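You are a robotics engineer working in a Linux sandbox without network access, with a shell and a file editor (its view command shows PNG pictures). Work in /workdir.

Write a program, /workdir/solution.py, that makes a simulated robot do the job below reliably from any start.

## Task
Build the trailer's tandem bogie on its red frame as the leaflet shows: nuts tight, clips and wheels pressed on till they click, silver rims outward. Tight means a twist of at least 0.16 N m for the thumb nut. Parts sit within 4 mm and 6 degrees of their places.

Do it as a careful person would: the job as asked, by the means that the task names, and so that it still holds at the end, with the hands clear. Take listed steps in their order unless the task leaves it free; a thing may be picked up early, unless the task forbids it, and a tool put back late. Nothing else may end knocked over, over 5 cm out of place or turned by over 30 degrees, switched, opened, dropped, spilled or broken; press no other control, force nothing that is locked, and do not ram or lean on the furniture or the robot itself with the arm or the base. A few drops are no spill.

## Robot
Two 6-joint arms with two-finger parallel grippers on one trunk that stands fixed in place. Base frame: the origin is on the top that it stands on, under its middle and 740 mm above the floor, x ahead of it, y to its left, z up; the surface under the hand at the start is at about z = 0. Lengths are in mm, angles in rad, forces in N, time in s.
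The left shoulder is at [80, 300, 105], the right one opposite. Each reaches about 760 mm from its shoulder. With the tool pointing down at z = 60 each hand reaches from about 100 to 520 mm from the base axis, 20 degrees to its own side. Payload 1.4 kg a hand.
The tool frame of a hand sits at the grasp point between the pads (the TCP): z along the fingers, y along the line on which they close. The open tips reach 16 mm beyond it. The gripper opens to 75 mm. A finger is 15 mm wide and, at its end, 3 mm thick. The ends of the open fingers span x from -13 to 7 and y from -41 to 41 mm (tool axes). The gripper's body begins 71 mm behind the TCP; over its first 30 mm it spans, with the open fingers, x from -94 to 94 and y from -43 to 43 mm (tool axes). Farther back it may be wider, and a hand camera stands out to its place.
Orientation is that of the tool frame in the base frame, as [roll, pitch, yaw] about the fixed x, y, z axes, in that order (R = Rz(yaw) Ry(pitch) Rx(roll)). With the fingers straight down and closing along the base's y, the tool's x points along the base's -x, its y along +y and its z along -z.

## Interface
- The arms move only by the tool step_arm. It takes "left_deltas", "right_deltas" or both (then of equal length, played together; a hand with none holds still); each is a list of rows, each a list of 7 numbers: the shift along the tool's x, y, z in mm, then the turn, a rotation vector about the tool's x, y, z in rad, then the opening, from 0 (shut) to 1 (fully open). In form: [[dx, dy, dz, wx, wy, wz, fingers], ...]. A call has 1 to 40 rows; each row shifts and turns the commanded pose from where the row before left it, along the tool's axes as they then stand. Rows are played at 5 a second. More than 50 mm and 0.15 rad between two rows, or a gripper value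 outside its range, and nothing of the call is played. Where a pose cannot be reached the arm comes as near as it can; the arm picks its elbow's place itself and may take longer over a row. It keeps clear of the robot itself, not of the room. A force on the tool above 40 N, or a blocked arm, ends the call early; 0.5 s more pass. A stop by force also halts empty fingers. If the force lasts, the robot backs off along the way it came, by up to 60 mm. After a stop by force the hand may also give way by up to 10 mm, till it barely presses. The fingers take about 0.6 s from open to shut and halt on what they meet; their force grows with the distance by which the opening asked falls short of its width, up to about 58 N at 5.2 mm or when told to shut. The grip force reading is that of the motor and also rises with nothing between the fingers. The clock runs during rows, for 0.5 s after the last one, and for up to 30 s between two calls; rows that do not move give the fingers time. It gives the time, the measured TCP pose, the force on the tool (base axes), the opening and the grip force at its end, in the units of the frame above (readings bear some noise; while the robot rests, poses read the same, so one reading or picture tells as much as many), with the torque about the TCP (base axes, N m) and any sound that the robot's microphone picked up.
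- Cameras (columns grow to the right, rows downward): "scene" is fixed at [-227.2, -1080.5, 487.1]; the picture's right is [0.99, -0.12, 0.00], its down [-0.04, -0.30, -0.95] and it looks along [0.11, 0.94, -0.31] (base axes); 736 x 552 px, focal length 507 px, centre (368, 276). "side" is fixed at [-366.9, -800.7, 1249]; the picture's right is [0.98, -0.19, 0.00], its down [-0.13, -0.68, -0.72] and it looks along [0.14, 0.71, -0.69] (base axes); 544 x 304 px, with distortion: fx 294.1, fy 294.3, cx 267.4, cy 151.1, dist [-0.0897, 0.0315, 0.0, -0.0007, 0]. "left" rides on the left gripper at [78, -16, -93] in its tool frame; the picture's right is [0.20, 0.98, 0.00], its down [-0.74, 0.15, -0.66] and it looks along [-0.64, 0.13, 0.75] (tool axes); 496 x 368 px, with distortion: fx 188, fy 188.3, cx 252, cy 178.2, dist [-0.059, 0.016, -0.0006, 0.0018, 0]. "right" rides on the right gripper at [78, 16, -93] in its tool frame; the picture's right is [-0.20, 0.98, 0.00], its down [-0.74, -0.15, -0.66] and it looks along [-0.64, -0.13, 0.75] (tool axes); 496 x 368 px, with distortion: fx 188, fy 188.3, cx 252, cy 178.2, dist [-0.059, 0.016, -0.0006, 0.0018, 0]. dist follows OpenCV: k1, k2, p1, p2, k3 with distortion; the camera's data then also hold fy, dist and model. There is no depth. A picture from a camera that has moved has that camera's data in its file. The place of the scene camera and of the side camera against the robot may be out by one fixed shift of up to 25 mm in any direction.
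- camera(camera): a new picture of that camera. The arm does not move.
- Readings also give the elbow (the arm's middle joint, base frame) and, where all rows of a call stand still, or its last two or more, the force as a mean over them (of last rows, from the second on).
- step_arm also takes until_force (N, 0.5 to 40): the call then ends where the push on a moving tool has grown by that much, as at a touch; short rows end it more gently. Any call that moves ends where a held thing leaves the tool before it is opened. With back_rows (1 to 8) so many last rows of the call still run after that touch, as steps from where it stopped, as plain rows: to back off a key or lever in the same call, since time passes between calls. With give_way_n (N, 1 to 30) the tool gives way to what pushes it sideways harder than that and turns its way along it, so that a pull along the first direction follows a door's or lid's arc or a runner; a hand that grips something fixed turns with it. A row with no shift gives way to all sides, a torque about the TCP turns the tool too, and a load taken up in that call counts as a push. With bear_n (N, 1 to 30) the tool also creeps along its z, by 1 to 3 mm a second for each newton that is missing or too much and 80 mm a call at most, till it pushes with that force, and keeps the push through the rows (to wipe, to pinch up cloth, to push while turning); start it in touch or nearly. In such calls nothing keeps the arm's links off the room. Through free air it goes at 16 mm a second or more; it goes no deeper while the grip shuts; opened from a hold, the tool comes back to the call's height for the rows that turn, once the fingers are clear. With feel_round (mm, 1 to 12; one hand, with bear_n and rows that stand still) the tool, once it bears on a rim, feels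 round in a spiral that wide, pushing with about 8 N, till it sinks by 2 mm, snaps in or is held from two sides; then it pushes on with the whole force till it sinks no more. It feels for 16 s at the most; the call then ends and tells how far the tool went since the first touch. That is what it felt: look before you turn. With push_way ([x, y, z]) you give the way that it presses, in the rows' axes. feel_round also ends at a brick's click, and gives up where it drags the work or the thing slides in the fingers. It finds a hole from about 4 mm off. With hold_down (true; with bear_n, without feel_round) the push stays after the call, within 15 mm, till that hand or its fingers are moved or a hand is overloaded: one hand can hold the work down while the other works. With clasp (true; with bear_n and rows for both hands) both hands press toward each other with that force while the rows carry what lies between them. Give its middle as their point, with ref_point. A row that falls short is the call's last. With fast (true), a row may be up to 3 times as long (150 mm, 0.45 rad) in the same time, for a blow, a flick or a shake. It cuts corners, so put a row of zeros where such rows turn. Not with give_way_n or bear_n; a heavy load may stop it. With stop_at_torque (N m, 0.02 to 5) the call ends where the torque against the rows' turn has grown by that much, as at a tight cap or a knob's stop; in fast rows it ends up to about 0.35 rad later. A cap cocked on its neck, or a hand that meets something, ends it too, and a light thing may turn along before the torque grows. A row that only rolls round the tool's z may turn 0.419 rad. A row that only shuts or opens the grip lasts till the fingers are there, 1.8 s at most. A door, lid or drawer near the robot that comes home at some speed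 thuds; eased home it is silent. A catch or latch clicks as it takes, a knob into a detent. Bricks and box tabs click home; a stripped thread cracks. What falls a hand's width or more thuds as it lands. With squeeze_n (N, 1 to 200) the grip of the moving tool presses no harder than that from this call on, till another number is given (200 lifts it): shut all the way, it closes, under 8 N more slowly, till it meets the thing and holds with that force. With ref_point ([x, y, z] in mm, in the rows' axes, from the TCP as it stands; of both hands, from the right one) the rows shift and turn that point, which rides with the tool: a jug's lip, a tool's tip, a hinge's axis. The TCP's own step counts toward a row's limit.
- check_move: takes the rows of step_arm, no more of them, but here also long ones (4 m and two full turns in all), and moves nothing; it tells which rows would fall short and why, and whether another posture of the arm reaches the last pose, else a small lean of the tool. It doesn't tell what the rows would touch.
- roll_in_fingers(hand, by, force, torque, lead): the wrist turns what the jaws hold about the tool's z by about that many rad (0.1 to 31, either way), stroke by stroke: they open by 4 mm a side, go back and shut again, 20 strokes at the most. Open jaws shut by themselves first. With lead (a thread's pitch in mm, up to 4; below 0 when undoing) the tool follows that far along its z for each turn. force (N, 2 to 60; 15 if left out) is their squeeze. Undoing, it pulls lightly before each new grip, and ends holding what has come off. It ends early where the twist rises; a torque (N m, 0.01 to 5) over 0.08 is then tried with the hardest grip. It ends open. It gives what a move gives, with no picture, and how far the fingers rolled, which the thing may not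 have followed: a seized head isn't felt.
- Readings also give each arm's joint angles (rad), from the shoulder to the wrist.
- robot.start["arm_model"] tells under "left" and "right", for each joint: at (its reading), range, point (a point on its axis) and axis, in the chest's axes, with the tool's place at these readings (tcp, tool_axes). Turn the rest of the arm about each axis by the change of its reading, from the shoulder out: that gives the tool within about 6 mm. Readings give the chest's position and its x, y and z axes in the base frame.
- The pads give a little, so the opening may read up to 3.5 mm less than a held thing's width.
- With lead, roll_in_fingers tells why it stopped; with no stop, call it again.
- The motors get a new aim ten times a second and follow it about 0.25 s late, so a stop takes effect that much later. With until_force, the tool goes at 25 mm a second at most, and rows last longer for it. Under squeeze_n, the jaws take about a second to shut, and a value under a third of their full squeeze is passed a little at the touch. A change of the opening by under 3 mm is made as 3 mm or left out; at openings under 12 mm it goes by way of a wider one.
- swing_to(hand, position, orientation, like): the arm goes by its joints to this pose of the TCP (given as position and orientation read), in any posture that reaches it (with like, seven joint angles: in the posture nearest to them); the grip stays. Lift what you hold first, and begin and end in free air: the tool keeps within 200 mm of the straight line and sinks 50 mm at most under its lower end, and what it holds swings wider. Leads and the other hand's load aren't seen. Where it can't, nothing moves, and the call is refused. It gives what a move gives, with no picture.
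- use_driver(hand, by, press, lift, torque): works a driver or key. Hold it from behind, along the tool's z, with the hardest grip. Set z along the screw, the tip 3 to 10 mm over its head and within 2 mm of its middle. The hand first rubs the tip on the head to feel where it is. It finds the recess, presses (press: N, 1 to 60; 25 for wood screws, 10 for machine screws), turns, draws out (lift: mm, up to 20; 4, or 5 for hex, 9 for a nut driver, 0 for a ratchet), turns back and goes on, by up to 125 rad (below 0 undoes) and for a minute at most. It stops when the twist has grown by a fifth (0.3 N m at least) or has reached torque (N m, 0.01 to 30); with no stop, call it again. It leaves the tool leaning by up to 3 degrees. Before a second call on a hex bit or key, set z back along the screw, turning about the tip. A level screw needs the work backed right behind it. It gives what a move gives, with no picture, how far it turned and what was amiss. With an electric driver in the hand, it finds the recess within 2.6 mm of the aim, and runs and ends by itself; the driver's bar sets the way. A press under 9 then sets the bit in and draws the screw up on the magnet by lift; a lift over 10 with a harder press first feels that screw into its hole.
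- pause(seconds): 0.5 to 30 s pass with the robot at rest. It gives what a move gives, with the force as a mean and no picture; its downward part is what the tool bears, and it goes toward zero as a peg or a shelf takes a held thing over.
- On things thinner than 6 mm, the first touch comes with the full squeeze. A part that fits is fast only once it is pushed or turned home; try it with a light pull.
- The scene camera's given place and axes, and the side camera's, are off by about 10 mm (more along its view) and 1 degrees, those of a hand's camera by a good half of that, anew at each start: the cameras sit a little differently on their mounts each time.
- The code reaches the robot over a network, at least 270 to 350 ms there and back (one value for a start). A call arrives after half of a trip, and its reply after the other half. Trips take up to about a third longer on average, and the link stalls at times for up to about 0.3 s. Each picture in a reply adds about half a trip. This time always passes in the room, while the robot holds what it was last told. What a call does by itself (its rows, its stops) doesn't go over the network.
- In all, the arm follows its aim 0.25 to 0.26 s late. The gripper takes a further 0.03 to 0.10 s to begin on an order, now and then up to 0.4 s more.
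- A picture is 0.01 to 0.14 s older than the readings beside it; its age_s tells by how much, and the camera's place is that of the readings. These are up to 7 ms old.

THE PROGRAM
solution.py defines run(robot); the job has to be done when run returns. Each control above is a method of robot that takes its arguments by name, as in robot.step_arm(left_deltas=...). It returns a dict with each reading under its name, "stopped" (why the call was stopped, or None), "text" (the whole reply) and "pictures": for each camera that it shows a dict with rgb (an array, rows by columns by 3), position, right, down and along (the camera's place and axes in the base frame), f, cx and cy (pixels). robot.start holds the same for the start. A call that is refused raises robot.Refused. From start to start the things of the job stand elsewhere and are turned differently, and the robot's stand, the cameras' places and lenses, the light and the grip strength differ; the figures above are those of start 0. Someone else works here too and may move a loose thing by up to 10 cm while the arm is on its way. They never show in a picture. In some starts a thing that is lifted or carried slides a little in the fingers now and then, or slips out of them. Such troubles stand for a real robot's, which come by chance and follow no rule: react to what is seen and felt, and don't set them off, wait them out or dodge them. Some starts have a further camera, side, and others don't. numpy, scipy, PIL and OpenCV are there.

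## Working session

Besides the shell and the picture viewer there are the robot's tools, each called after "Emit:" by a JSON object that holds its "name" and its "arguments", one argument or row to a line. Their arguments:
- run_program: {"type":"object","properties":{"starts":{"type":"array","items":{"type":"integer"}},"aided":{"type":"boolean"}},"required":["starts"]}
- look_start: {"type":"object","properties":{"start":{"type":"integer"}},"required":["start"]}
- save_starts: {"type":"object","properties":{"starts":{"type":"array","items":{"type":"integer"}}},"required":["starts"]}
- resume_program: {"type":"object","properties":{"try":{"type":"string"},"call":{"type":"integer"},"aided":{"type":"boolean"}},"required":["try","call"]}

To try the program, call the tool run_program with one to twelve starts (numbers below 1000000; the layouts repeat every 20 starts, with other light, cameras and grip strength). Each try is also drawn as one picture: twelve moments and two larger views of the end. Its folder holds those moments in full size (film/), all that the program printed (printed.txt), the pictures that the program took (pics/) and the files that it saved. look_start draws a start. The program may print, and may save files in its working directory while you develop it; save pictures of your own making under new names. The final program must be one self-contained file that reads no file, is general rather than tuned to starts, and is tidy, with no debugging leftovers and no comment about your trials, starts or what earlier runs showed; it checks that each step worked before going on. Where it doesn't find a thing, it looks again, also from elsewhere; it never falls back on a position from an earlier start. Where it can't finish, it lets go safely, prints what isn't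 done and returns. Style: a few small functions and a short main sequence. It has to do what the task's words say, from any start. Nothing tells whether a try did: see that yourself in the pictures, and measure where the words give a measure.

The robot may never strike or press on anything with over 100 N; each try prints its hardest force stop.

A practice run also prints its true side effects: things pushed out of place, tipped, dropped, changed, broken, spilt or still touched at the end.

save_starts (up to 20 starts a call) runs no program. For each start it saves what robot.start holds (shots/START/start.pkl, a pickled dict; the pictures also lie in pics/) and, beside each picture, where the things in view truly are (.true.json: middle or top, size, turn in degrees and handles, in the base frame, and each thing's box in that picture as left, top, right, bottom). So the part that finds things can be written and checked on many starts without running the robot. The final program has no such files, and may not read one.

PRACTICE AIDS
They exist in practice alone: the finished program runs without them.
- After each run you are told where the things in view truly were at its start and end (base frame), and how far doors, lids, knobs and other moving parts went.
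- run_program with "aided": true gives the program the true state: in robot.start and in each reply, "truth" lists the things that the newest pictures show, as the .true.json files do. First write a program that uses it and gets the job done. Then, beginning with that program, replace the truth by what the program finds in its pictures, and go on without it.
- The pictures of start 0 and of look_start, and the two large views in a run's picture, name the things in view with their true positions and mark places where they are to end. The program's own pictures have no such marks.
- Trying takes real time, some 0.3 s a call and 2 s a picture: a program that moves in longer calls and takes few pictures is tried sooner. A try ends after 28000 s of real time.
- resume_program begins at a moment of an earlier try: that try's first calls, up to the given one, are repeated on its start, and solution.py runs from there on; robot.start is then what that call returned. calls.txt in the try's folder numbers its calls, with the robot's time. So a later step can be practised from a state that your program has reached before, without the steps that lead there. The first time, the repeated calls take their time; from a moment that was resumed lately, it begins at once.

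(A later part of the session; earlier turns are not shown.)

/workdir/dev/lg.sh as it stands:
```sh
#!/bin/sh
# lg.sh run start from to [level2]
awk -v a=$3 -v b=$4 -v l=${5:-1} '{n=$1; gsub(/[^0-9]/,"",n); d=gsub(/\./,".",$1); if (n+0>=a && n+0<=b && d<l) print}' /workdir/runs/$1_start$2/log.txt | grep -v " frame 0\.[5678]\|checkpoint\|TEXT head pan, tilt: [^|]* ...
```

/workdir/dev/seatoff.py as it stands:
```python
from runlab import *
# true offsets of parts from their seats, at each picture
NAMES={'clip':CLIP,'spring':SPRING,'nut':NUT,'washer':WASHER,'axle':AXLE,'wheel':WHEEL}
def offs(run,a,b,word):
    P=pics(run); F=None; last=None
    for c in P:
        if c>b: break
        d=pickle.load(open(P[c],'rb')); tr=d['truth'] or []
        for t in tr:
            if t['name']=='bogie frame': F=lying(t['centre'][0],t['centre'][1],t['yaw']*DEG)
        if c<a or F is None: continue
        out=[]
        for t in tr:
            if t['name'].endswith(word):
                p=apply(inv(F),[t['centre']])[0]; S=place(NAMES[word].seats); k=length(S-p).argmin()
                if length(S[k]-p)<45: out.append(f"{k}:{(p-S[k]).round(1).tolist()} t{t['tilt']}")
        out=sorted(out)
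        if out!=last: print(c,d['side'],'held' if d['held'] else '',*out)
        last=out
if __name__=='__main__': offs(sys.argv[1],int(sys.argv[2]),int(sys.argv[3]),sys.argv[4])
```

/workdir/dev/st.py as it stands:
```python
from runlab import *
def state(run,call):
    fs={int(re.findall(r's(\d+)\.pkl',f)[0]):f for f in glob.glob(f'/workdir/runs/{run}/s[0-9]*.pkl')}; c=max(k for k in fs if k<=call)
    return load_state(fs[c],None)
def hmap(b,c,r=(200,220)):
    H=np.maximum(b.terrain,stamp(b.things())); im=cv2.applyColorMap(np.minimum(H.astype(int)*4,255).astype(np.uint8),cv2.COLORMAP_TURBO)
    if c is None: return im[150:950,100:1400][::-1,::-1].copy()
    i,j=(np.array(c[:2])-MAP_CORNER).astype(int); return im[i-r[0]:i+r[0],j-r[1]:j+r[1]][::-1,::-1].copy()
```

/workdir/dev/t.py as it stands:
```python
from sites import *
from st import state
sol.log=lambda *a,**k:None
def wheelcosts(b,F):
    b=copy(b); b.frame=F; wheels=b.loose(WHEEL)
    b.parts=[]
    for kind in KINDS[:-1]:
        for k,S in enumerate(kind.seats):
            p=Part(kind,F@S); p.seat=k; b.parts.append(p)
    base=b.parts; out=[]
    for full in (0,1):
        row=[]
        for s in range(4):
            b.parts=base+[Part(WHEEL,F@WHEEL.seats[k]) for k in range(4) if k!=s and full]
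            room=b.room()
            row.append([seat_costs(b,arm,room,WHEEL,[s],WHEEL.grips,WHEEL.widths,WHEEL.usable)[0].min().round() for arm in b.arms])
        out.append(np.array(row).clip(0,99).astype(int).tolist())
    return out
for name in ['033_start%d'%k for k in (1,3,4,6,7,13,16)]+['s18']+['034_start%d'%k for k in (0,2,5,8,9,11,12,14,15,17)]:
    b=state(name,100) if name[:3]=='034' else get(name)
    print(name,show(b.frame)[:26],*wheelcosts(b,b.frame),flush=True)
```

```bash
cd /workdir/dev; sed -i 's/else get(name)$/else get(name)[0]/' t.py; python t.py
```

```text
033_start1 (381.3,-67.2,0.0 yaw 91 z  [[15, 1], [6, 0], [1, 1], [1, 1]] [[99, 1], [6, 0], [1, 2], [1, 1]]
033_start3 (364.6,-86.6,0.0 yaw 91 z  [[17, 0], [7, 0], [1, 1], [1, 0]] [[99, 0], [7, 0], [2, 1], [1, 0]]
033_start4 (299.8,-135.6,0.0 yaw 117  [[99, 0], [99, 20], [3, 0], [4, 0]] [[99, 0], [99, 20], [3, 0], [4, 0]]
033_start6 (242.4,-81.7,0.0 yaw 120 z [[99, 0], [99, 0], [1, 0], [0, 0]] [[99, 0], [99, 0], [1, 0], [0, 0]]
033_start7 (271.4,-9.0,0.0 yaw 89 z [ [[2, 0], [17, 16], [0, 2], [0, 1]] [[3, 0], [17, 16], [0, 2], [0, 1]]
033_start13 (301.3,-86.4,0.0 yaw 91 z  [[9, 0], [30, 0], [1, 0], [1, 0]] [[99, 0], [30, 0], [1, 0], [1, 0]]
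033_start16 (371.3,-26.7,0.0 yaw 89 z  [[5, 1], [3, 0], [1, 1], [0, 1]] [[99, 1], [3, 0], [1, 3], [0, 1]]
s18 (266.6,-108.0,0.0 yaw 107  [[99, 0], [99, 0], [0, 0], [1, 0]] [[99, 0], [99, 0], [0, 0], [1, 0]]
034_start0 (293.5,38.3,-0.3 yaw 86 z  [[1, 1], [0, 0], [0, 4], [0, 4]] [[1, 1], [0, 0], [0, 8], [0, 4]]
034_start2 (191.9,-99.5,0.0 yaw 16 z  [[56, 1], [30, 1], [2, 0], [0, 0]] [[99, 1], [30, 2], [2, 0], [0, 0]]
034_start5 (390.8,70.3,0.0 yaw 99 z [ [[1, 1], [1, 1], [0, 9], [0, 5]] [[2, 1], [1, 1], [0, 99], [0, 5]]
034_start8 (448.3,-29.1,0.0 yaw 176 z [[63, 9], [99, 2], [1, 1], [1, 0]] [[63, 99], [99, 2], [1, 1], [2, 0]]
034_start9 (251.8,-119.5,0.0 yaw 80 z [[13, 0], [99, 0], [1, 0], [1, 0]] [[99, 0], [99, 0], [1, 0], [1, 0]]
034_start11 (442.6,-14.5,1.1 yaw 2 z [ [[1, 0], [1, 1], [12, 38], [3, 58]] [[2, 0], [1, 1], [99, 38], [3, 99]]
034_start12 (372.4,-63.7,0.0 yaw 92 z  [[14, 1], [6, 0], [1, 1], [0, 1]] [[99, 1], [6, 0], [1, 2], [0, 1]]
034_start14 (196.0,-18.3,0.0 yaw -1 z  [[0, 0], [1, 2], [1, 0], [0, 0]] [[0, 0], [1, 2], [1, 0], [0, 0]]
034_start15 (351.1,-65.5,0.0 yaw 93 z  [[11, 0], [5, 0], [1, 1], [1, 1]] [[99, 0], [5, 0], [1, 1], [1, 1]]
034_start17 (388.2,-45.7,0.0 yaw 92 z  [[8, 0], [5, 0], [1, 1], [1, 1]] [[99, 0], [5, 0], [1, 2], [1, 1]]
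```

```bash
cd /workdir/dev; W=150 ./lg.sh 034 17 1140 2100 1 | grep -v "found\|route" | tail -62; python seatoff.py 034_start17 1140 1600 wheel
```

```text
[1144] TEXT heard: snap
[1144] pinched 25 55.1 snap
[1147] frame 0.29 [-5.5 5.7 -0.7] [-0.2 -0.3 0. ]
[1154] sought [np.float64(0.7), np.float64(0.34), np.float64(0.69), np.float64(0.66)] [-0.2 0.2 0.5] [0.2 0.1 -0.1]
[1154] TROUBLE the frame may have moved
[1156] SEATED wheel 2 0.5 [-0.1 -0.1 -0.4] [0.5 0. 0.3]
[1156] choose wheel [[8.3, 8.0], [60.0, 60.0]] stops 0
[1164] hover wheel 0.31 [0.4 -0. -0.1] [-0.1 0. 0.4] (231.0,-189.6,76.9 yaw 170 z [0.3, -0.55, -0.78])
[1173] gripped -0.6 26.2 [-2.2 0. 0.2]
[1175] TEXT heard: pop
[1182] load 0.54 [1. 0.8 -6.7] [-2.7 1.6 0.9] 25.8
[1182] frame 0.49 [-0.6 2.1 0.4] [0.4 0.1 0.3]
[1189] load 0.64 [-0.6 0.1 0.5] [-0.4 0.1 -0.1] 25.8
[1204] led in wheel 1 0 31.5 [-0.3 -31.5 -1.3] [-2.0, -6.6, 0.5] (344.3,-118.5,86.5 yaw -177 z [0.19, -0.04, -0.98])
[1217] led in wheel 1 2.2 32.2 [1.1 -32.1 -0.7] [2.2, -2.1, -0.5] (344.3,-118.5,86.5 yaw -177 z [0.19, -0.04, -0.98])
[1232] led in wheel 1 -2.2 30.5 [-0. -30.6 -0.6] [-0.5, -4.7, -0.7] (344.3,-118.5,86.5 yaw -177 z [0.19, -0.04, -0.98])
[1237] load 0.63 [-2.2 -0.1 -1.5] [0.5 -0.5 -0.5] 25.5
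[1247] led in wheel 1 0 29.5 [0.9 -29.5 -1.7] [-1.5, -5.0, -2.8] (342.2,-120.1,85.2 yaw -178 z [0.19, -0.04, -0.98])
[1264] led in wheel 1 4.4 30.1 [0.1 -30.1 -0.9] [1.9, -1.9, 0.4] (342.2,-120.1,85.2 yaw -178 z [0.19, -0.04, -0.98])
[1277] led in wheel 1 -4.4 31.5 [-0. -31.5 -0.7] [-2.3, -4.1, 4.3] (342.2,-120.1,85.2 yaw -178 z [0.19, -0.04, -0.98])
[1288] led in wheel 1 2j 31.6 [-0.6 -31.6 -2.1] [-2.0, -4.5, -3.5] (342.2,-120.1,85.2 yaw -178 z [0.19, -0.04, -0.98])
[1301] led in wheel 1 (-0-2j) 31.5 [0.3 -31.5 -2.1] [2.2, -2.0, -2.9] (342.2,-120.1,85.2 yaw -178 z [0.19, -0.04, -0.98])
[1310] load 0.66 [0. -0.1 -0.2] [0.4 -0.1 -0.4] 25.5
[1321] led in wheel 1 0 33.0 [0.5 -33. -1. ] [0.5, -2.6, 0.0] (342.2,-119.7,85.4 yaw -178 z [0.19, -0.03, -0.98])
[1331] led in wheel 1 (3+2j) 33.3 [0.6 -33.3 -1.3] [0.7, -1.9, -0.4] (342.2,-119.7,85.4 yaw -178 z [0.19, -0.03, -0.98])
[1344] led in wheel 1 (3-2j) 32.2 [0.6 -32.2 -1.1] [-2.5, -5.8, -1.8] (342.2,-119.7,85.4 yaw -178 z [0.19, -0.03, -0.98])
[1357] led in wheel 1 (-3+2j) 32.4 [1. -32.4 -1. ] [-3.9, -6.7, -2.9] (342.2,-119.7,85.4 yaw -178 z [0.19, -0.03, -0.98])
[1367] led in wheel 1 (-3-2j) 32.6 [-0.8 -32.6 -0.9] [4.2, 0.3, 0.5] (342.2,-119.7,85.4 yaw -178 z [0.19, -0.03, -0.98])
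[1380] led in wheel 1 6.6 32.6 [1.5 -32.5 -0.8] [1.3, -3.7, 2.5] (342.2,-119.7,85.4 yaw -178 z [0.19, -0.03, -0.98])
[1394] led in wheel 1 -6.6 31.6 [0.7 -31.6 -0.7] [-0.8, -4.2, -1.3] (342.2,-119.7,85.4 yaw -178 z [0.19, -0.03, -0.98])
[1395] TROUBLE the wheel doesn't go on
[1397] drop inf 13.2 (210.0,-90.0,43.0 yaw 120 z [0.87, 0.5, 0.0]) 0
[1399] load 0.69 [-0.5 -0. 0.1] [0.3 -0.5 -0.3] 25.5
[1412] choose wheel [[0.3, 1.1], [0.5, 1.1]] stops 0
[1418] inspect wheel right (211.8,-93.9,43.0 yaw 121 z [0.85, 0.52, 0.0]) 0.61 [4.4 -1.2 -0. ]
[1418] shine 0.4 0.6 (211.8,-93.9,43.0 yaw 121 z [0.85, 0.52, 0.0])
[1418] choose wheel [[0.3, 1.1], [0.5, 1.1]] stops 0
[1424] hover wheel 0.6 [-0.9 0.4 0.2] [-0.4 0.9 0.9] (216.9,-102.1,78.4 yaw -59 z [-0.09, 0.15, -0.98])
[1432] gripped -1.0 25.8 [-0.7 0. -0.9]
[1437] load 0.46 [1.1 0.2 -2.2] [-0.2 -0.2 -0. ] 25.8
[1437] frame 0.4 [-0.7 -0.3 1.1] [-0. 0.4 0. ]
[1445] sought [np.float64(0.35), np.float64(0.32), np.float64(0.33), np.float64(0.31)] [-1.3 -0.5 0.4] [-0.2 0.6 0.4]
[1445] TROUBLE the frame may have moved
[1455] load 0.43 [0.5 0.2 0.4] [-0.3 -0.2 0.1] 25.5
[1455] frame 0.49 [-0.3 0.3 -0.2] [-0.1 -0.4 0. ]
[1477] led in wheel 0 0 7.6 [-0.8 -2.5 -2. ] [-1.3, -2.9, -5.2] (423.5,-116.6,91.1 yaw -178 z [0.49, 0.01, -0.87])
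[1479] cheapest right 26.7 (453.8,-100.3,68.3 yaw -178 z [0.16, 0.01, -0.99])
[1482] frame 0.37 [-0.6 6.7 -0.3] [0.5 0.5 0.1]
[1490] sought [np.float64(0.44), np.float64(0.43), np.float64(0.42), np.float64(0.42)] [-0.2 0.2 0.3] [-0.3 -0.3 -0.1]
[1490] TROUBLE the frame may have moved
[1491] cheapest right 27.7 (451.5,-99.9,72.6 yaw -178 z [0.42, 0.01, -0.91])
[1493] frame 0.4 [-2.7 -1.2 1.4] [-0.3 0.9 -0.3]
[1509] pinched 25 69.5 
[1510] pinched 25 69.5 
[1511] pinched 35 69.5 
[1512] pinched 35 69.5 
[1513] pinched 45 69.5 
[1514] pinched 45 69.5 
[1515] pinched 200 69.2 
[1516] pinched 200 69.2 
[1517] TROUBLE the wheel isn't fast
1147 left  2:[-2.2, -1.2, 0.0] t90 3:[-2.3, -1.4, 0.0] t90
1182 right held 1:[-32.4, -3.2, 6.0] t93 2:[-2.2, -1.2, 0.0] t90
1189 right held 1:[-34.0, 1.0, 0.0] t90 2:[-2.2, -1.2, 0.0] t90
1237 right held 1:[-33.4, -3.1, 2.0] t89 2:[-2.2, -1.2, 0.0] t90
1310 right held 1:[-35.0, 1.1, -2.0] t89 2:[-2.2, -1.2, 0.0] t90
1399 right held 2:[-2.2, -1.2, 0.0] t90
1437 right held 0:[-33.1, -0.9, -1.0] t89 2:[-2.2, -1.2, 0.0] t90
1440 right held 2:[-1.3, -2.3, 0.0] t90
1445 right held 2:[0.7, -2.5, 0.0] t90
1455 right held 0:[-29.4, -3.3, 2.0] t90 2:[0.8, -1.5, 0.0] t90
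1482 right  0:[-7.0, -0.6, -1.0] t90 2:[0.9, -0.5, 0.0] t90
1485 right  0:[-9.1, -1.4, 0.0] t91 2:[0.9, -0.5, 0.0] t90
1487 right  0:[-9.0, -0.4, -1.0] t90 2:[0.9, -0.5, 0.0] t90
1493 right  0:[-13.7, 2.1, -1.0] t93 2:[-2.3, -2.2, 0.0] t90
```

```bash
cd /workdir/dev; W=150 ./lg.sh 034 17 1156 1190 3 | grep -v creep; python seatoff.py 034_start17 1140 1600 clip;python seatoff.py 034_start17 1140 1600 axle; python runlab.py 034_start17 1156 1164 1182 1189:n 1399:n 1440:n
```

```text
[1156] SEATED wheel 2 0.5 [-0.1 -0.1 -0.4] [0.5 0. 0.3]
[1156] choose wheel [[8.3, 8.0], [60.0, 60.0]] stops 0
[1156] route 31 51.0
[1158] route 3 18.0
[1163]. settle 4 [-0.1 0.4 -0.3] [-0.3 0.6 -0.1]
[1164] hover wheel 0.31 [0.4 -0. -0.1] [-0.1 0. 0.4] (231.0,-189.6,76.9 yaw 170 z [0.3, -0.55, -0.78])
[1172]. settle 2 [-1.4 0.6 -1.3] [0.2 0.6 0.2]
[1173] gripped -0.6 26.2 [-2.2 0. 0.2]
[1174] route 0 34.0
[1175] TEXT heard: pop
[1181]. settle 5 [-0.8 -3.1 -2.1] [-1. 0.6 0. ]
[1182] load 0.54 [1. 0.8 -6.7] [-2.7 1.6 0.9] 25.8
[1182] frame 0.49 [-0.6 2.1 0.4] [0.4 0.1 0.3]
[1188]. settle 5 [1.6 1.1 -0.9] [-0.1 -0. 0.1]
[1189] load 0.64 [-0.6 0.1 0.5] [-0.4 0.1 -0.1] 25.8
1147 left  0:[-0.7, -0.3, 0.0] t0 1:[0.2, -0.6, 0.0] t0 2:[-0.4, -1.4, 2.0] t0
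1152 left  0:[-0.7, -0.3, 0.0] t0 1:[0.2, -0.6, 0.0] t0 3:[-0.5, -1.6, 0.0] t0
1154 left  0:[-0.7, -0.3, 0.0] t0 1:[0.2, -0.6, 0.0] t0 2:[-0.4, -1.4, 2.0] t0 3:[-0.5, -1.6, 0.0] t0
1182 right held 0:[-0.7, -0.3, 0.0] t0 1:[-13.9, -1.1, -5.0] t53 1:[-23.0, -1.2, -16.0] t53 2:[-0.4, -1.4, 2.0] t0
1189 right held 0:[-0.7, -0.3, 0.0] t0 1:[-13.9, -1.1, -5.0] t54 1:[-22.0, -1.3, -16.0] t54 2:[-0.4, -1.4, 2.0] t0
1237 right held 0:[-0.7, -0.3, 0.0] t0 1:[-13.9, -1.1, -5.0] t54 1:[-22.1, -2.3, -16.0] t54 2:[-0.4, -1.4, 2.0] t0
1310 right held 0:[-0.7, -0.3, 0.0] t0 1:[-13.9, -1.1, -6.0] t52 1:[-23.1, -2.2, -17.0] t52 2:[-0.4, -1.4, 2.0] t0
1399 right held 0:[-0.7, -0.3, 0.0] t0 1:[-14.9, -1.0, -6.0] t52 1:[-23.1, -2.2, -17.0] t52 2:[-0.4, -1.4, 2.0] t0
1418 right  0:[-0.7, -0.3, 0.0] t0 1:[-14.9, -1.0, -6.0] t52 1:[-23.1, -2.2, -17.0] t52
1437 right held 0:[-0.7, -0.3, 0.0] t0
1440 right held 0:[-0.7, -0.3, 0.0] t0 2:[-0.4, -1.4, 2.0] t0
1443 right held 0:[-0.7, -0.3, 0.0] t0
1445 right held 0:[-0.7, -0.3, 0.0] t0 2:[-1.4, -1.3, 2.0] t6
1455 right held 0:[-0.7, -0.3, 0.0] t0
1482 right  0:[-0.7, -0.3, 0.0] t0 2:[0.7, -0.5, 2.0] t11
1485 right  0:[-0.7, -0.3, 0.0] t0 2:[0.6, -1.5, 2.0] t6
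1487 right  0:[-0.7, -0.3, 0.0] t0
1493 right  0:[-0.7, -0.3, 0.0] t0 2:[-0.4, -1.4, 2.0] t0
1147 left  0:[-2.6, -0.6, 0.0] t0 1:[-1.6, -0.9, 0.0] t0
1182 right held 0:[-2.6, -0.6, 0.0] t0 1:[-32.8, -0.7, 14.0] t53
1189 right held 0:[-2.6, -0.6, 0.0] t0 1:[-32.7, 0.3, 14.0] t54
1310 right held 0:[-2.6, -0.6, 0.0] t0 1:[-32.7, 0.3, 13.0] t52
1399 right held 0:[-2.6, -0.6, 0.0] t0 1:[-32.7, 0.3, 12.0] t52
1437 right held 0:[-2.6, -0.6, 0.0] t0
1440 right held 0:[-0.6, -0.8, 0.0] t0
1445 right held 0:[-31.6, 29.6, 8.0] t95 0:[0.4, -0.9, 0.0] t0
1455 right held 0:[0.4, -0.9, 0.0] t0
1482 right  0:[1.4, -1.0, 0.0] t0
1493 right  0:[-2.6, -0.6, 0.0] t0
```

View /workdir/dev/v.png

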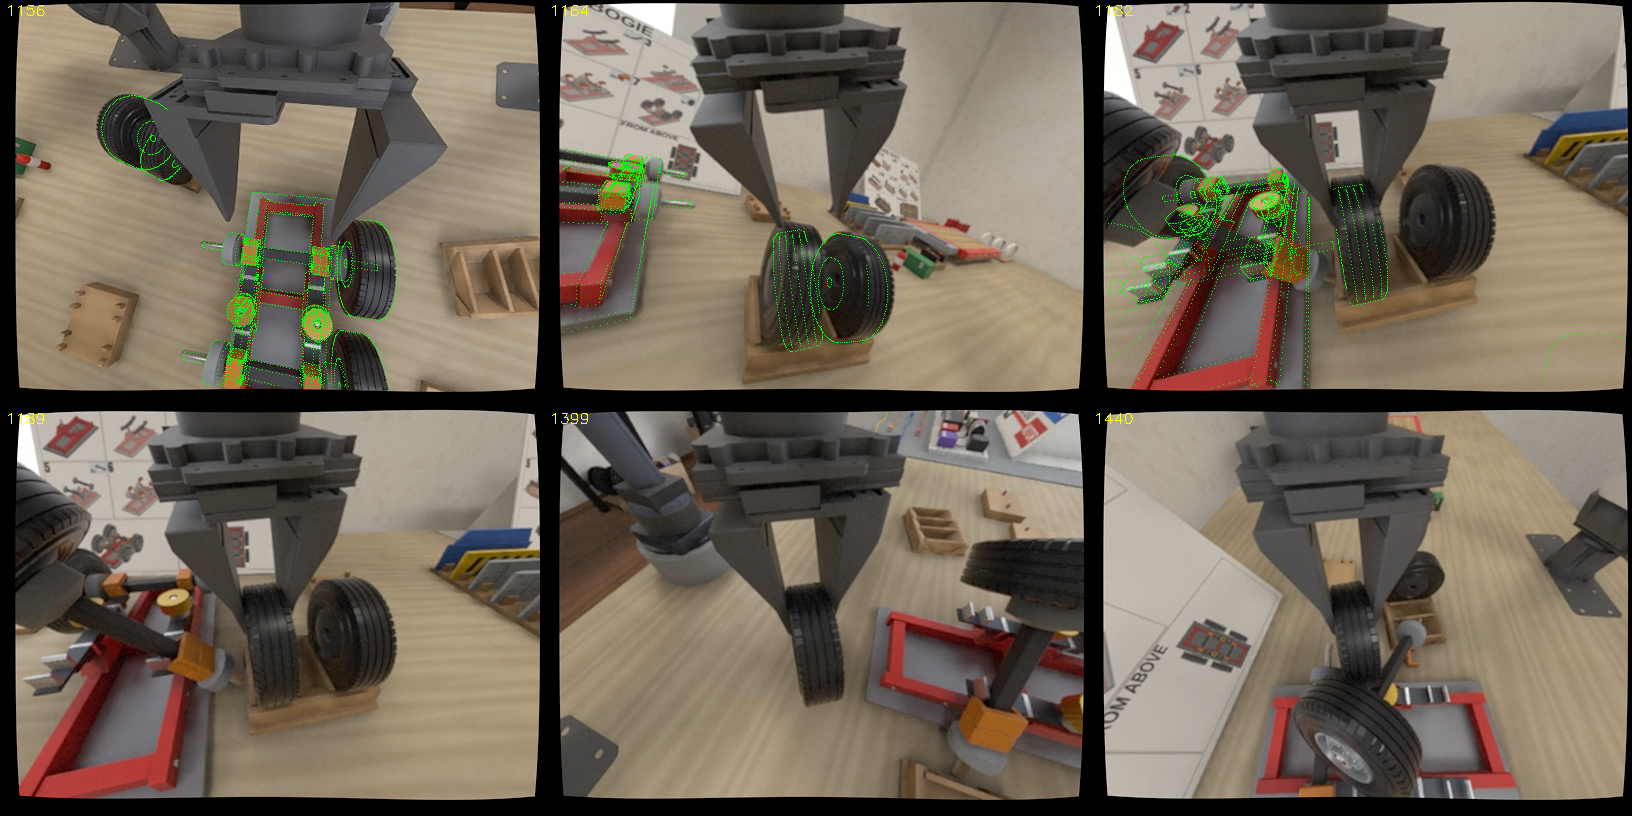

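```bash
cd /workdir; wc -l src/*; cat src/g_motion.py
```

```text
  147 src/a_geometry.py
  218 src/b_shapes.py
  210 src/c_vision.py
  105 src/d_calibration.py
  157 src/e_finding.py
   77 src/f_heights.py
  166 src/g_motion.py
  107 src/h_bench.py
  245 src/i_planning.py
  435 src/j_steps.py
 1867 total
# ---------------------------------------------------------------- moving

class Trouble(Exception):
    """A step didn't work."""


STIFFNESS = np.array([80, 80, 80, 10, 10, 10]) * 1000
PLAY = np.array([.25, .72, .6, .5, .47, .36]) * DEG
PARKED = np.array([[60, -300, 0], [40, -230, 360]])
POLE = (0 * Z, np.array([-84, 0, 400]), 43), (0 * Z, 42 * Z, 78)
HAND_CORNERS = np.array([(x, y * s, z) for x, y, z in ((-77, 44, -68), (-2, 51, -76), (0, 43, 0), (-44, 0, -172))
                         for s in (-1, 1)])
RISES = np.array([0, 2, 6, 12, 20, 30, 45, 60, 80, 100, 125])


def subdivided(path):
    """The joint angles along a path, near enough to one another for a row each."""
    out = [path[:1]]
    for a, b in zip(path, path[1:]):
        poses = forward(np.linspace(a, b, 9))
        steps = 8 * untwist(inv(poses[:-1]) @ poses[1:])
        rows = max(length(steps[:, :3]).max() / 35, length(steps[:, 3:]).max() / .14, abs(b - a).max() / .14)
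        out.append(np.linspace(a, b, int(rows) + 2)[1:])
    return np.concatenate(out)


class Arm(Mechanism):
    """One arm of the robot. Friction leaves each joint behind its aim, so the aim leads by the joint's play."""

    def __init__(self, robot, side):
        super().__init__(side)
        self.robot, self.fingers, self.sounds = robot, WIDEST, ""
        self.part = self.held = self.grasp = None
        self.note(robot.start)
        self.aim = self.read

    @property
    def pose(self):
        return self.tool(self.q)

    def note(self, reply):
        self.read, self.q = self.read_joints(reply)
        self.opening, self.force, self.torque = (reply[f"{self.side}_{key}"] for key in ("opening", "force", "wrist_torque"))
        self.sounds += str(reply.get("heard", ""))

    def command(self, aims, **options):
        """Takes the motors' aim through these joint angles."""
        aims = np.clip(aims, LOWER + .015, UPPER - .015)
        poses = forward(subdivided(np.array([self.aim, *aims])))
        rows = np.c_[untwist(inv(poses[:-1]) @ poses[1:]), np.full(len(poses) - 1, self.fingers / WIDEST)]
        for k in range(0, len(rows), 40):
            try:
                reply = self.robot.step_arm(**{self.side + "_deltas": rows[k:k + 40].tolist()}, **options)
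            except self.robot.Refused as refusal:
                raise Trouble(refusal)
            self.note(reply)
            if reply["stopped"] or "out of reach" in reply["text"] or "now the measured" in reply["text"]:
                self.aim = self.read
                raise Trouble(reply["stopped"] or "the arm fell short")
        self.aim = aims[-1]

    def follow(self, path, **options):
        """Takes the joints through these angles."""
        lead, aims = self.aim - self.read, []
        for before, q in zip([self.q, *path], path):
            way = np.sign(q - before)
            sag = lead - lead.clip(-1.3 * PLAY, 1.3 * PLAY)
            moving = sag + way * np.maximum(way * (lead - sag), .75 * PLAY)
            lead = np.where(abs(q - before) > .07 * DEG, moving, sag + .7 * (lead - sag))
            aims.append(q + self.read - self.q + lead)
        self.command(aims, **options)

    def relax(self):
        """Stops pressing."""
        self.command(np.linspace(self.aim, self.read, 4)[1:])

    def grip(self, opening, squeeze=200):
        self.fingers = min(opening, WIDEST)
        self.command([self.aim], squeeze_n=squeeze)

    def look(self):
        reply = self.robot.camera(camera=self.side)
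        self.sounds += str(reply.get("heard", ""))
        keep_picture(self, reply)  #D
        return View(self, reply["pictures"][self.side], self.q, self.opening)

    def solved(self, T):
        q = self.joints(T)
        if (leeway(q) < 0).any():
            raise Trouble("a pose is out of reach")
        return q

    def settle(self, T, within=.8, tries=6):
        """Corrects till the pads are where a tool pose puts them."""
        for _ in range(tries):
            miss = difference(self.pose @ shift(PAD), T @ shift(PAD))
            if length(miss[:3]) < within and length(miss[3:]) < within * DEG:
                break
            self.follow([self.solved(T)])
        log("settle", _, miss[:3], miss[3:] / DEG, level=2)  #D

    def creep(self, T, way, step):
        """Goes straight along a direction to a tool pose, by small steps till it stalls; returns what is left."""
        left = [np.inf] * 3 + [(place(T) - place(self.pose)) @ way]
        while left[-1] > .7 and left[-1] < left[-4] - 1:
            self.follow([self.solved(shift(-way * max(left[-1] - step, 0)) @ T)])
            left.append((place(T) - place(self.pose)) @ way)
            log("creep", round(left[-1], 1), difference(self.pose, T)[:3] + way * left[-1], self.force, level=3)  #D
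        return left[-1]

    def press(self, force, point):
        """Pushes with a point of the tool by a force that grows, stays a while and goes again."""
        rates = place((self.tool(self.q + np.eye(6) * 1e-4) - self.pose) @ shift(point)) * 1e4
        self.command(self.read + np.outer([.2, .4, .55, .7, .8, .9, 1, 1, 1, 1, .7, .4, .15, 0], rates @ force / STIFFNESS))

    def folding(self, q):
        """The cost of the hand's coming near its own arm, the parked one or the camera's pole."""
        poses = [self.base @ T for T in chain(q + self.errors[:6])]
        points = apply(poses[-1], np.r_[HAND_CORNERS, [place(self.mount) - 21 * Z]])
        shoulder, elbow = place(poses[1])[..., None, :], place(poses[2])[..., None, :]
        rods = [(shoulder, elbow, 66), (shoulder * [1, 1, 0], shoulder - 35 * Z, 87), (*PARKED * [1, self.sign, 1], 90), *POLE]
        gap = np.min([to_segment(points, a, b) - radius for a, b, radius in rods], 0).min(-1)
        return ((12 - gap).clip(0) / 4) ** 2 + 8 * ramp(q[..., 2], 120 * DEG, 126 * DEG) * ramp(q[..., 3], 72 * DEG, 79 * DEG)

    def strain(self, tools, rise=30):
        """What it costs to take these tool poses and to rise from them; infinite out of reach."""
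        q = self.joints(tools)
        margin = np.minimum(leeway(q), leeway(self.joints(shift(rise * Z) @ tools)))
        cost = 4 * ramp(margin, 18 * DEG, 3 * DEG) ** 2 + 6 * (1 + tools[..., 2, 2]) + self.folding(q)
        return np.where(margin > 3 * DEG, cost + 4 * ramp(-self.sign * tools[..., 1, 3], 60, 260), np.inf)

    def extent(self):
        """Points on the hand and on what it holds, in the tool frame."""
        load = [apply(self.held, self.part.kind.shape.skin(150)[0])] if self.part else []
        return np.concatenate([finger_points(max(self.opening, self.fingers))[::2], BODY_POINTS, *load]).astype(np.float32)

    def riser(self, room, T):
        """The joint angles straight up from a tool pose, till the hand is clear or the arm reaches no higher."""
        needed = 20 - above(room.wide, apply(T, self.extent())).min()
        q = self.joints(shift(RISES[:np.searchsorted(RISES, needed) + 1, None] * Z) @ T)
        return q[np.cumprod(leeway(q) > 2 * DEG) > 0]

    def route(self, room, end):
        """A way by the joints, bent upward as far as the room asks."""
        bends = -abs(RNG.standard_normal((48, 2, 6))) * [0, 1, 1, 1, 0, 0] * np.linspace(0, .5, 48)[:, None, None]
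        corners = np.linspace(self.q, end, 7)[[0, 1, 5, 6]] + np.pad(bends, ((0, 0), (1, 1), (0, 0)))
        corners[:, 1:3] = corners[:, 1:3].clip(LOWER + .06, UPPER - .06)
        q = np.concatenate([np.linspace(corners[:, k], corners[:, k + 1], n, axis=1) for k, n in enumerate((9, 26, 9))], 1)
        lack = (20 - above(room.wide, apply(self.tool(q).astype(np.float32), self.extent())).min(-1)).clip(0)
        trouble = lack + self.folding(q)
        cost = trouble.mean(1) + trouble.max(1) / 4 + abs(np.diff(corners, axis=1)).sum((1, 2)) / 2
        log("route", cost.argmin(), lack[cost.argmin()].max().round(), level=2 if lack[cost.argmin()].max() < 15 else 1)  #D
        return corners[cost.argmin(), 1:]

    def rise(self, room):
        path = self.riser(room, self.pose)[1:]
        if len(path):
            self.follow(path)

    def travel(self, room, T, opening=None):
        """Goes straight up, over everything, and straight down to a tool pose."""
        self.solved(T)
        self.rise(room)
        self.fingers = self.fingers if opening is None else min(opening, WIDEST)
        down = np.r_[[self.joints(T)], self.riser(room, T)[1:]][::-1]
        self.follow([*self.route(room, down[0]), *down[1:]])
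```

```bash
cd /workdir; cat src/h_bench.py
```

```text
# ---------------------------------------------------------------- what is known of the table

SURVEY = np.array([[20, -20, 110, 80, -5, -10], [45, 25, 65, 75, 0, -80], [45, -15, 115, 80, 30, -110],
                   [-20, -30, 120, 65, 0, -80], [-35, -5, 95, 80, 0, -85], [-25, 5, 90, 75, -10, 65],
                   [-40, -15, 85, 80, -45, 90], [-45, 5, 105, 80, -55, 100], [-15, 15, 90, 70, -45, 90],
                   [25, 0, 110, 55, -35, 100], [35, 20, 75, 75, -10, 100]]) * DEG
PARK = np.array([-70, -20, 112, 80, 0, 0]) * DEG


def mirrored(arm, q):
    """The right arm's joint angles as they are for this arm."""
    return q * [-arm.sign, 1, 1, 1, -arm.sign, -arm.sign]


def survey(arm):
    """Pictures of the arm's half of the table, the first three with open fingers."""
    views = []
    for k, q in enumerate(SURVEY):
        arm.fingers = WIDEST * (1 if k < 3 else .5 if k < 4 else 0)
        with suppress(Trouble):
            arm.follow([mirrored(arm, q)])
        views.append(arm.look())
    arm.follow(mirrored(arm, np.array([SURVEY[0], PARK])))
    return views


class Bench:
    """The arms, the frame, the parts and the heights of everything else."""

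    def __init__(self, robot):
        self.arms = Arm(robot, "left"), Arm(robot, "right")
        self.arms[1].follow(mirrored(self.arms[1], np.array([SURVEY[0], PARK])))
        self.take_in(survey(self.arms[0]) + survey(self.arms[1]))

    def take_in(self, views):
        self.frame = calibrate(self.arms, views)
        self.parts, self.shunned, self.mistaken = [], [], []
        self.busy = self.last_seen = None
        self.step, self.frame_sought = 0, -2
        for pair in find_parts(PAIR, views, self.things(), 2):
            self.parts += [Part(WHEEL, pair.pose @ shift(z * Z), pair.quality + .1) for z in CRADLED]
            log("pair", show(pair.pose), round(pair.quality, 2))  #D
        for kind in 2 * (WHEEL, AXLE, SPRING, CLIP, NUT, WASHER):
            self.search(kind, views)
        self.terrain = carve(views)
        self.forget(self.things())
        open_up(self.terrain)
        cradles = [(CRADLE, lying(*wheel.pose[:2, 3], heading(wheel.pose[:, 2]))) for wheel in self.loose(WHEEL)]
        self.terrain = np.maximum(self.terrain, stamp(cradles))
        for part in self.parts:  #D
            log("found", part.kind.name, show(part.pose), round(part.quality, 2), round(part.silver, 2))  #D

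    def forget(self, things):
        """Takes known things and their shadows out of the terrain."""
        for shape, T in things:
            shadow = widened(stamp([(shape, T)]), 20 if shape is WHEEL.shape else 14 if shape is FRAME else 7)
            self.terrain[(shadow > 0) & np.isin(self.terrain, LEVELS)] = 0

    def things(self, *but):
        carried = [arm.part for arm in self.arms] + list(but)
        return [(FRAME, self.frame)] + [(part.kind.shape, part.pose) for part in self.parts if part not in carried]

    def room(self, *but):
        return Room(self.terrain, self.things(*but))

    def near(self, point, but=None):
        """The known things that may hide something near a point."""
        return [(shape, T) for shape, T in self.things(but) if length(place(T) - point) < shape.radius + 90]

    def bogie(self):
        """The frame with the parts that are known to sit on it."""
        return Assembly([(FRAME, SAME)] + [(p.kind.shape, p.kind.seats[p.seat]) for p in self.parts if p.checked])

    def unfinished(self):
        return [kind for kind in KINDS if sum(p.kind is kind and p.checked for p in self.parts) < len(kind.seats)]

    def loose(self, kind):
        return [part for part in self.parts if part.kind is kind and part.seat is None]

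    def free_seats(self, kind):
        return [k for k in range(len(kind.seats)) if not any(p.kind is kind and p.seat == k for p in self.parts)]

    def search(self, kind, views):
        """Adds as many of the missing parts of a kind as the views show; surer ones oust doubtful ones."""
        doubtful = [part for part in self.parts if part.quality < .5]
        wanted = len(kind.seats) - sum(part.kind is kind and part not in doubtful for part in self.parts)
        found = find_parts(kind, views, self.things(*doubtful) + self.mistaken, wanted) if wanted else []
        kept = distinct(found + doubtful, [], 0)
        spare = [part for part in kept if part.kind is kind][wanted:]
        self.parts = [part for part in self.parts if part not in doubtful] + [part for part in kept if part not in spare]
        for part in self.loose(WHEEL):
            if not part.silver:
                turn_silver_up(part, views, self.near(place(part.pose), part))

    def use(self, arm):
        """Parks the other arm."""
        if self.busy not in (None, arm):
            room = self.room()
            self.busy.rise(room)
            self.busy.follow(self.busy.route(room, mirrored(self.busy, PARK)))
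        self.busy = arm

    def move_frame(self, T):
        self.frame = T
        for part in self.parts:
            if part.seat is not None:
                part.pose = T @ part.kind.seats[part.seat]
```

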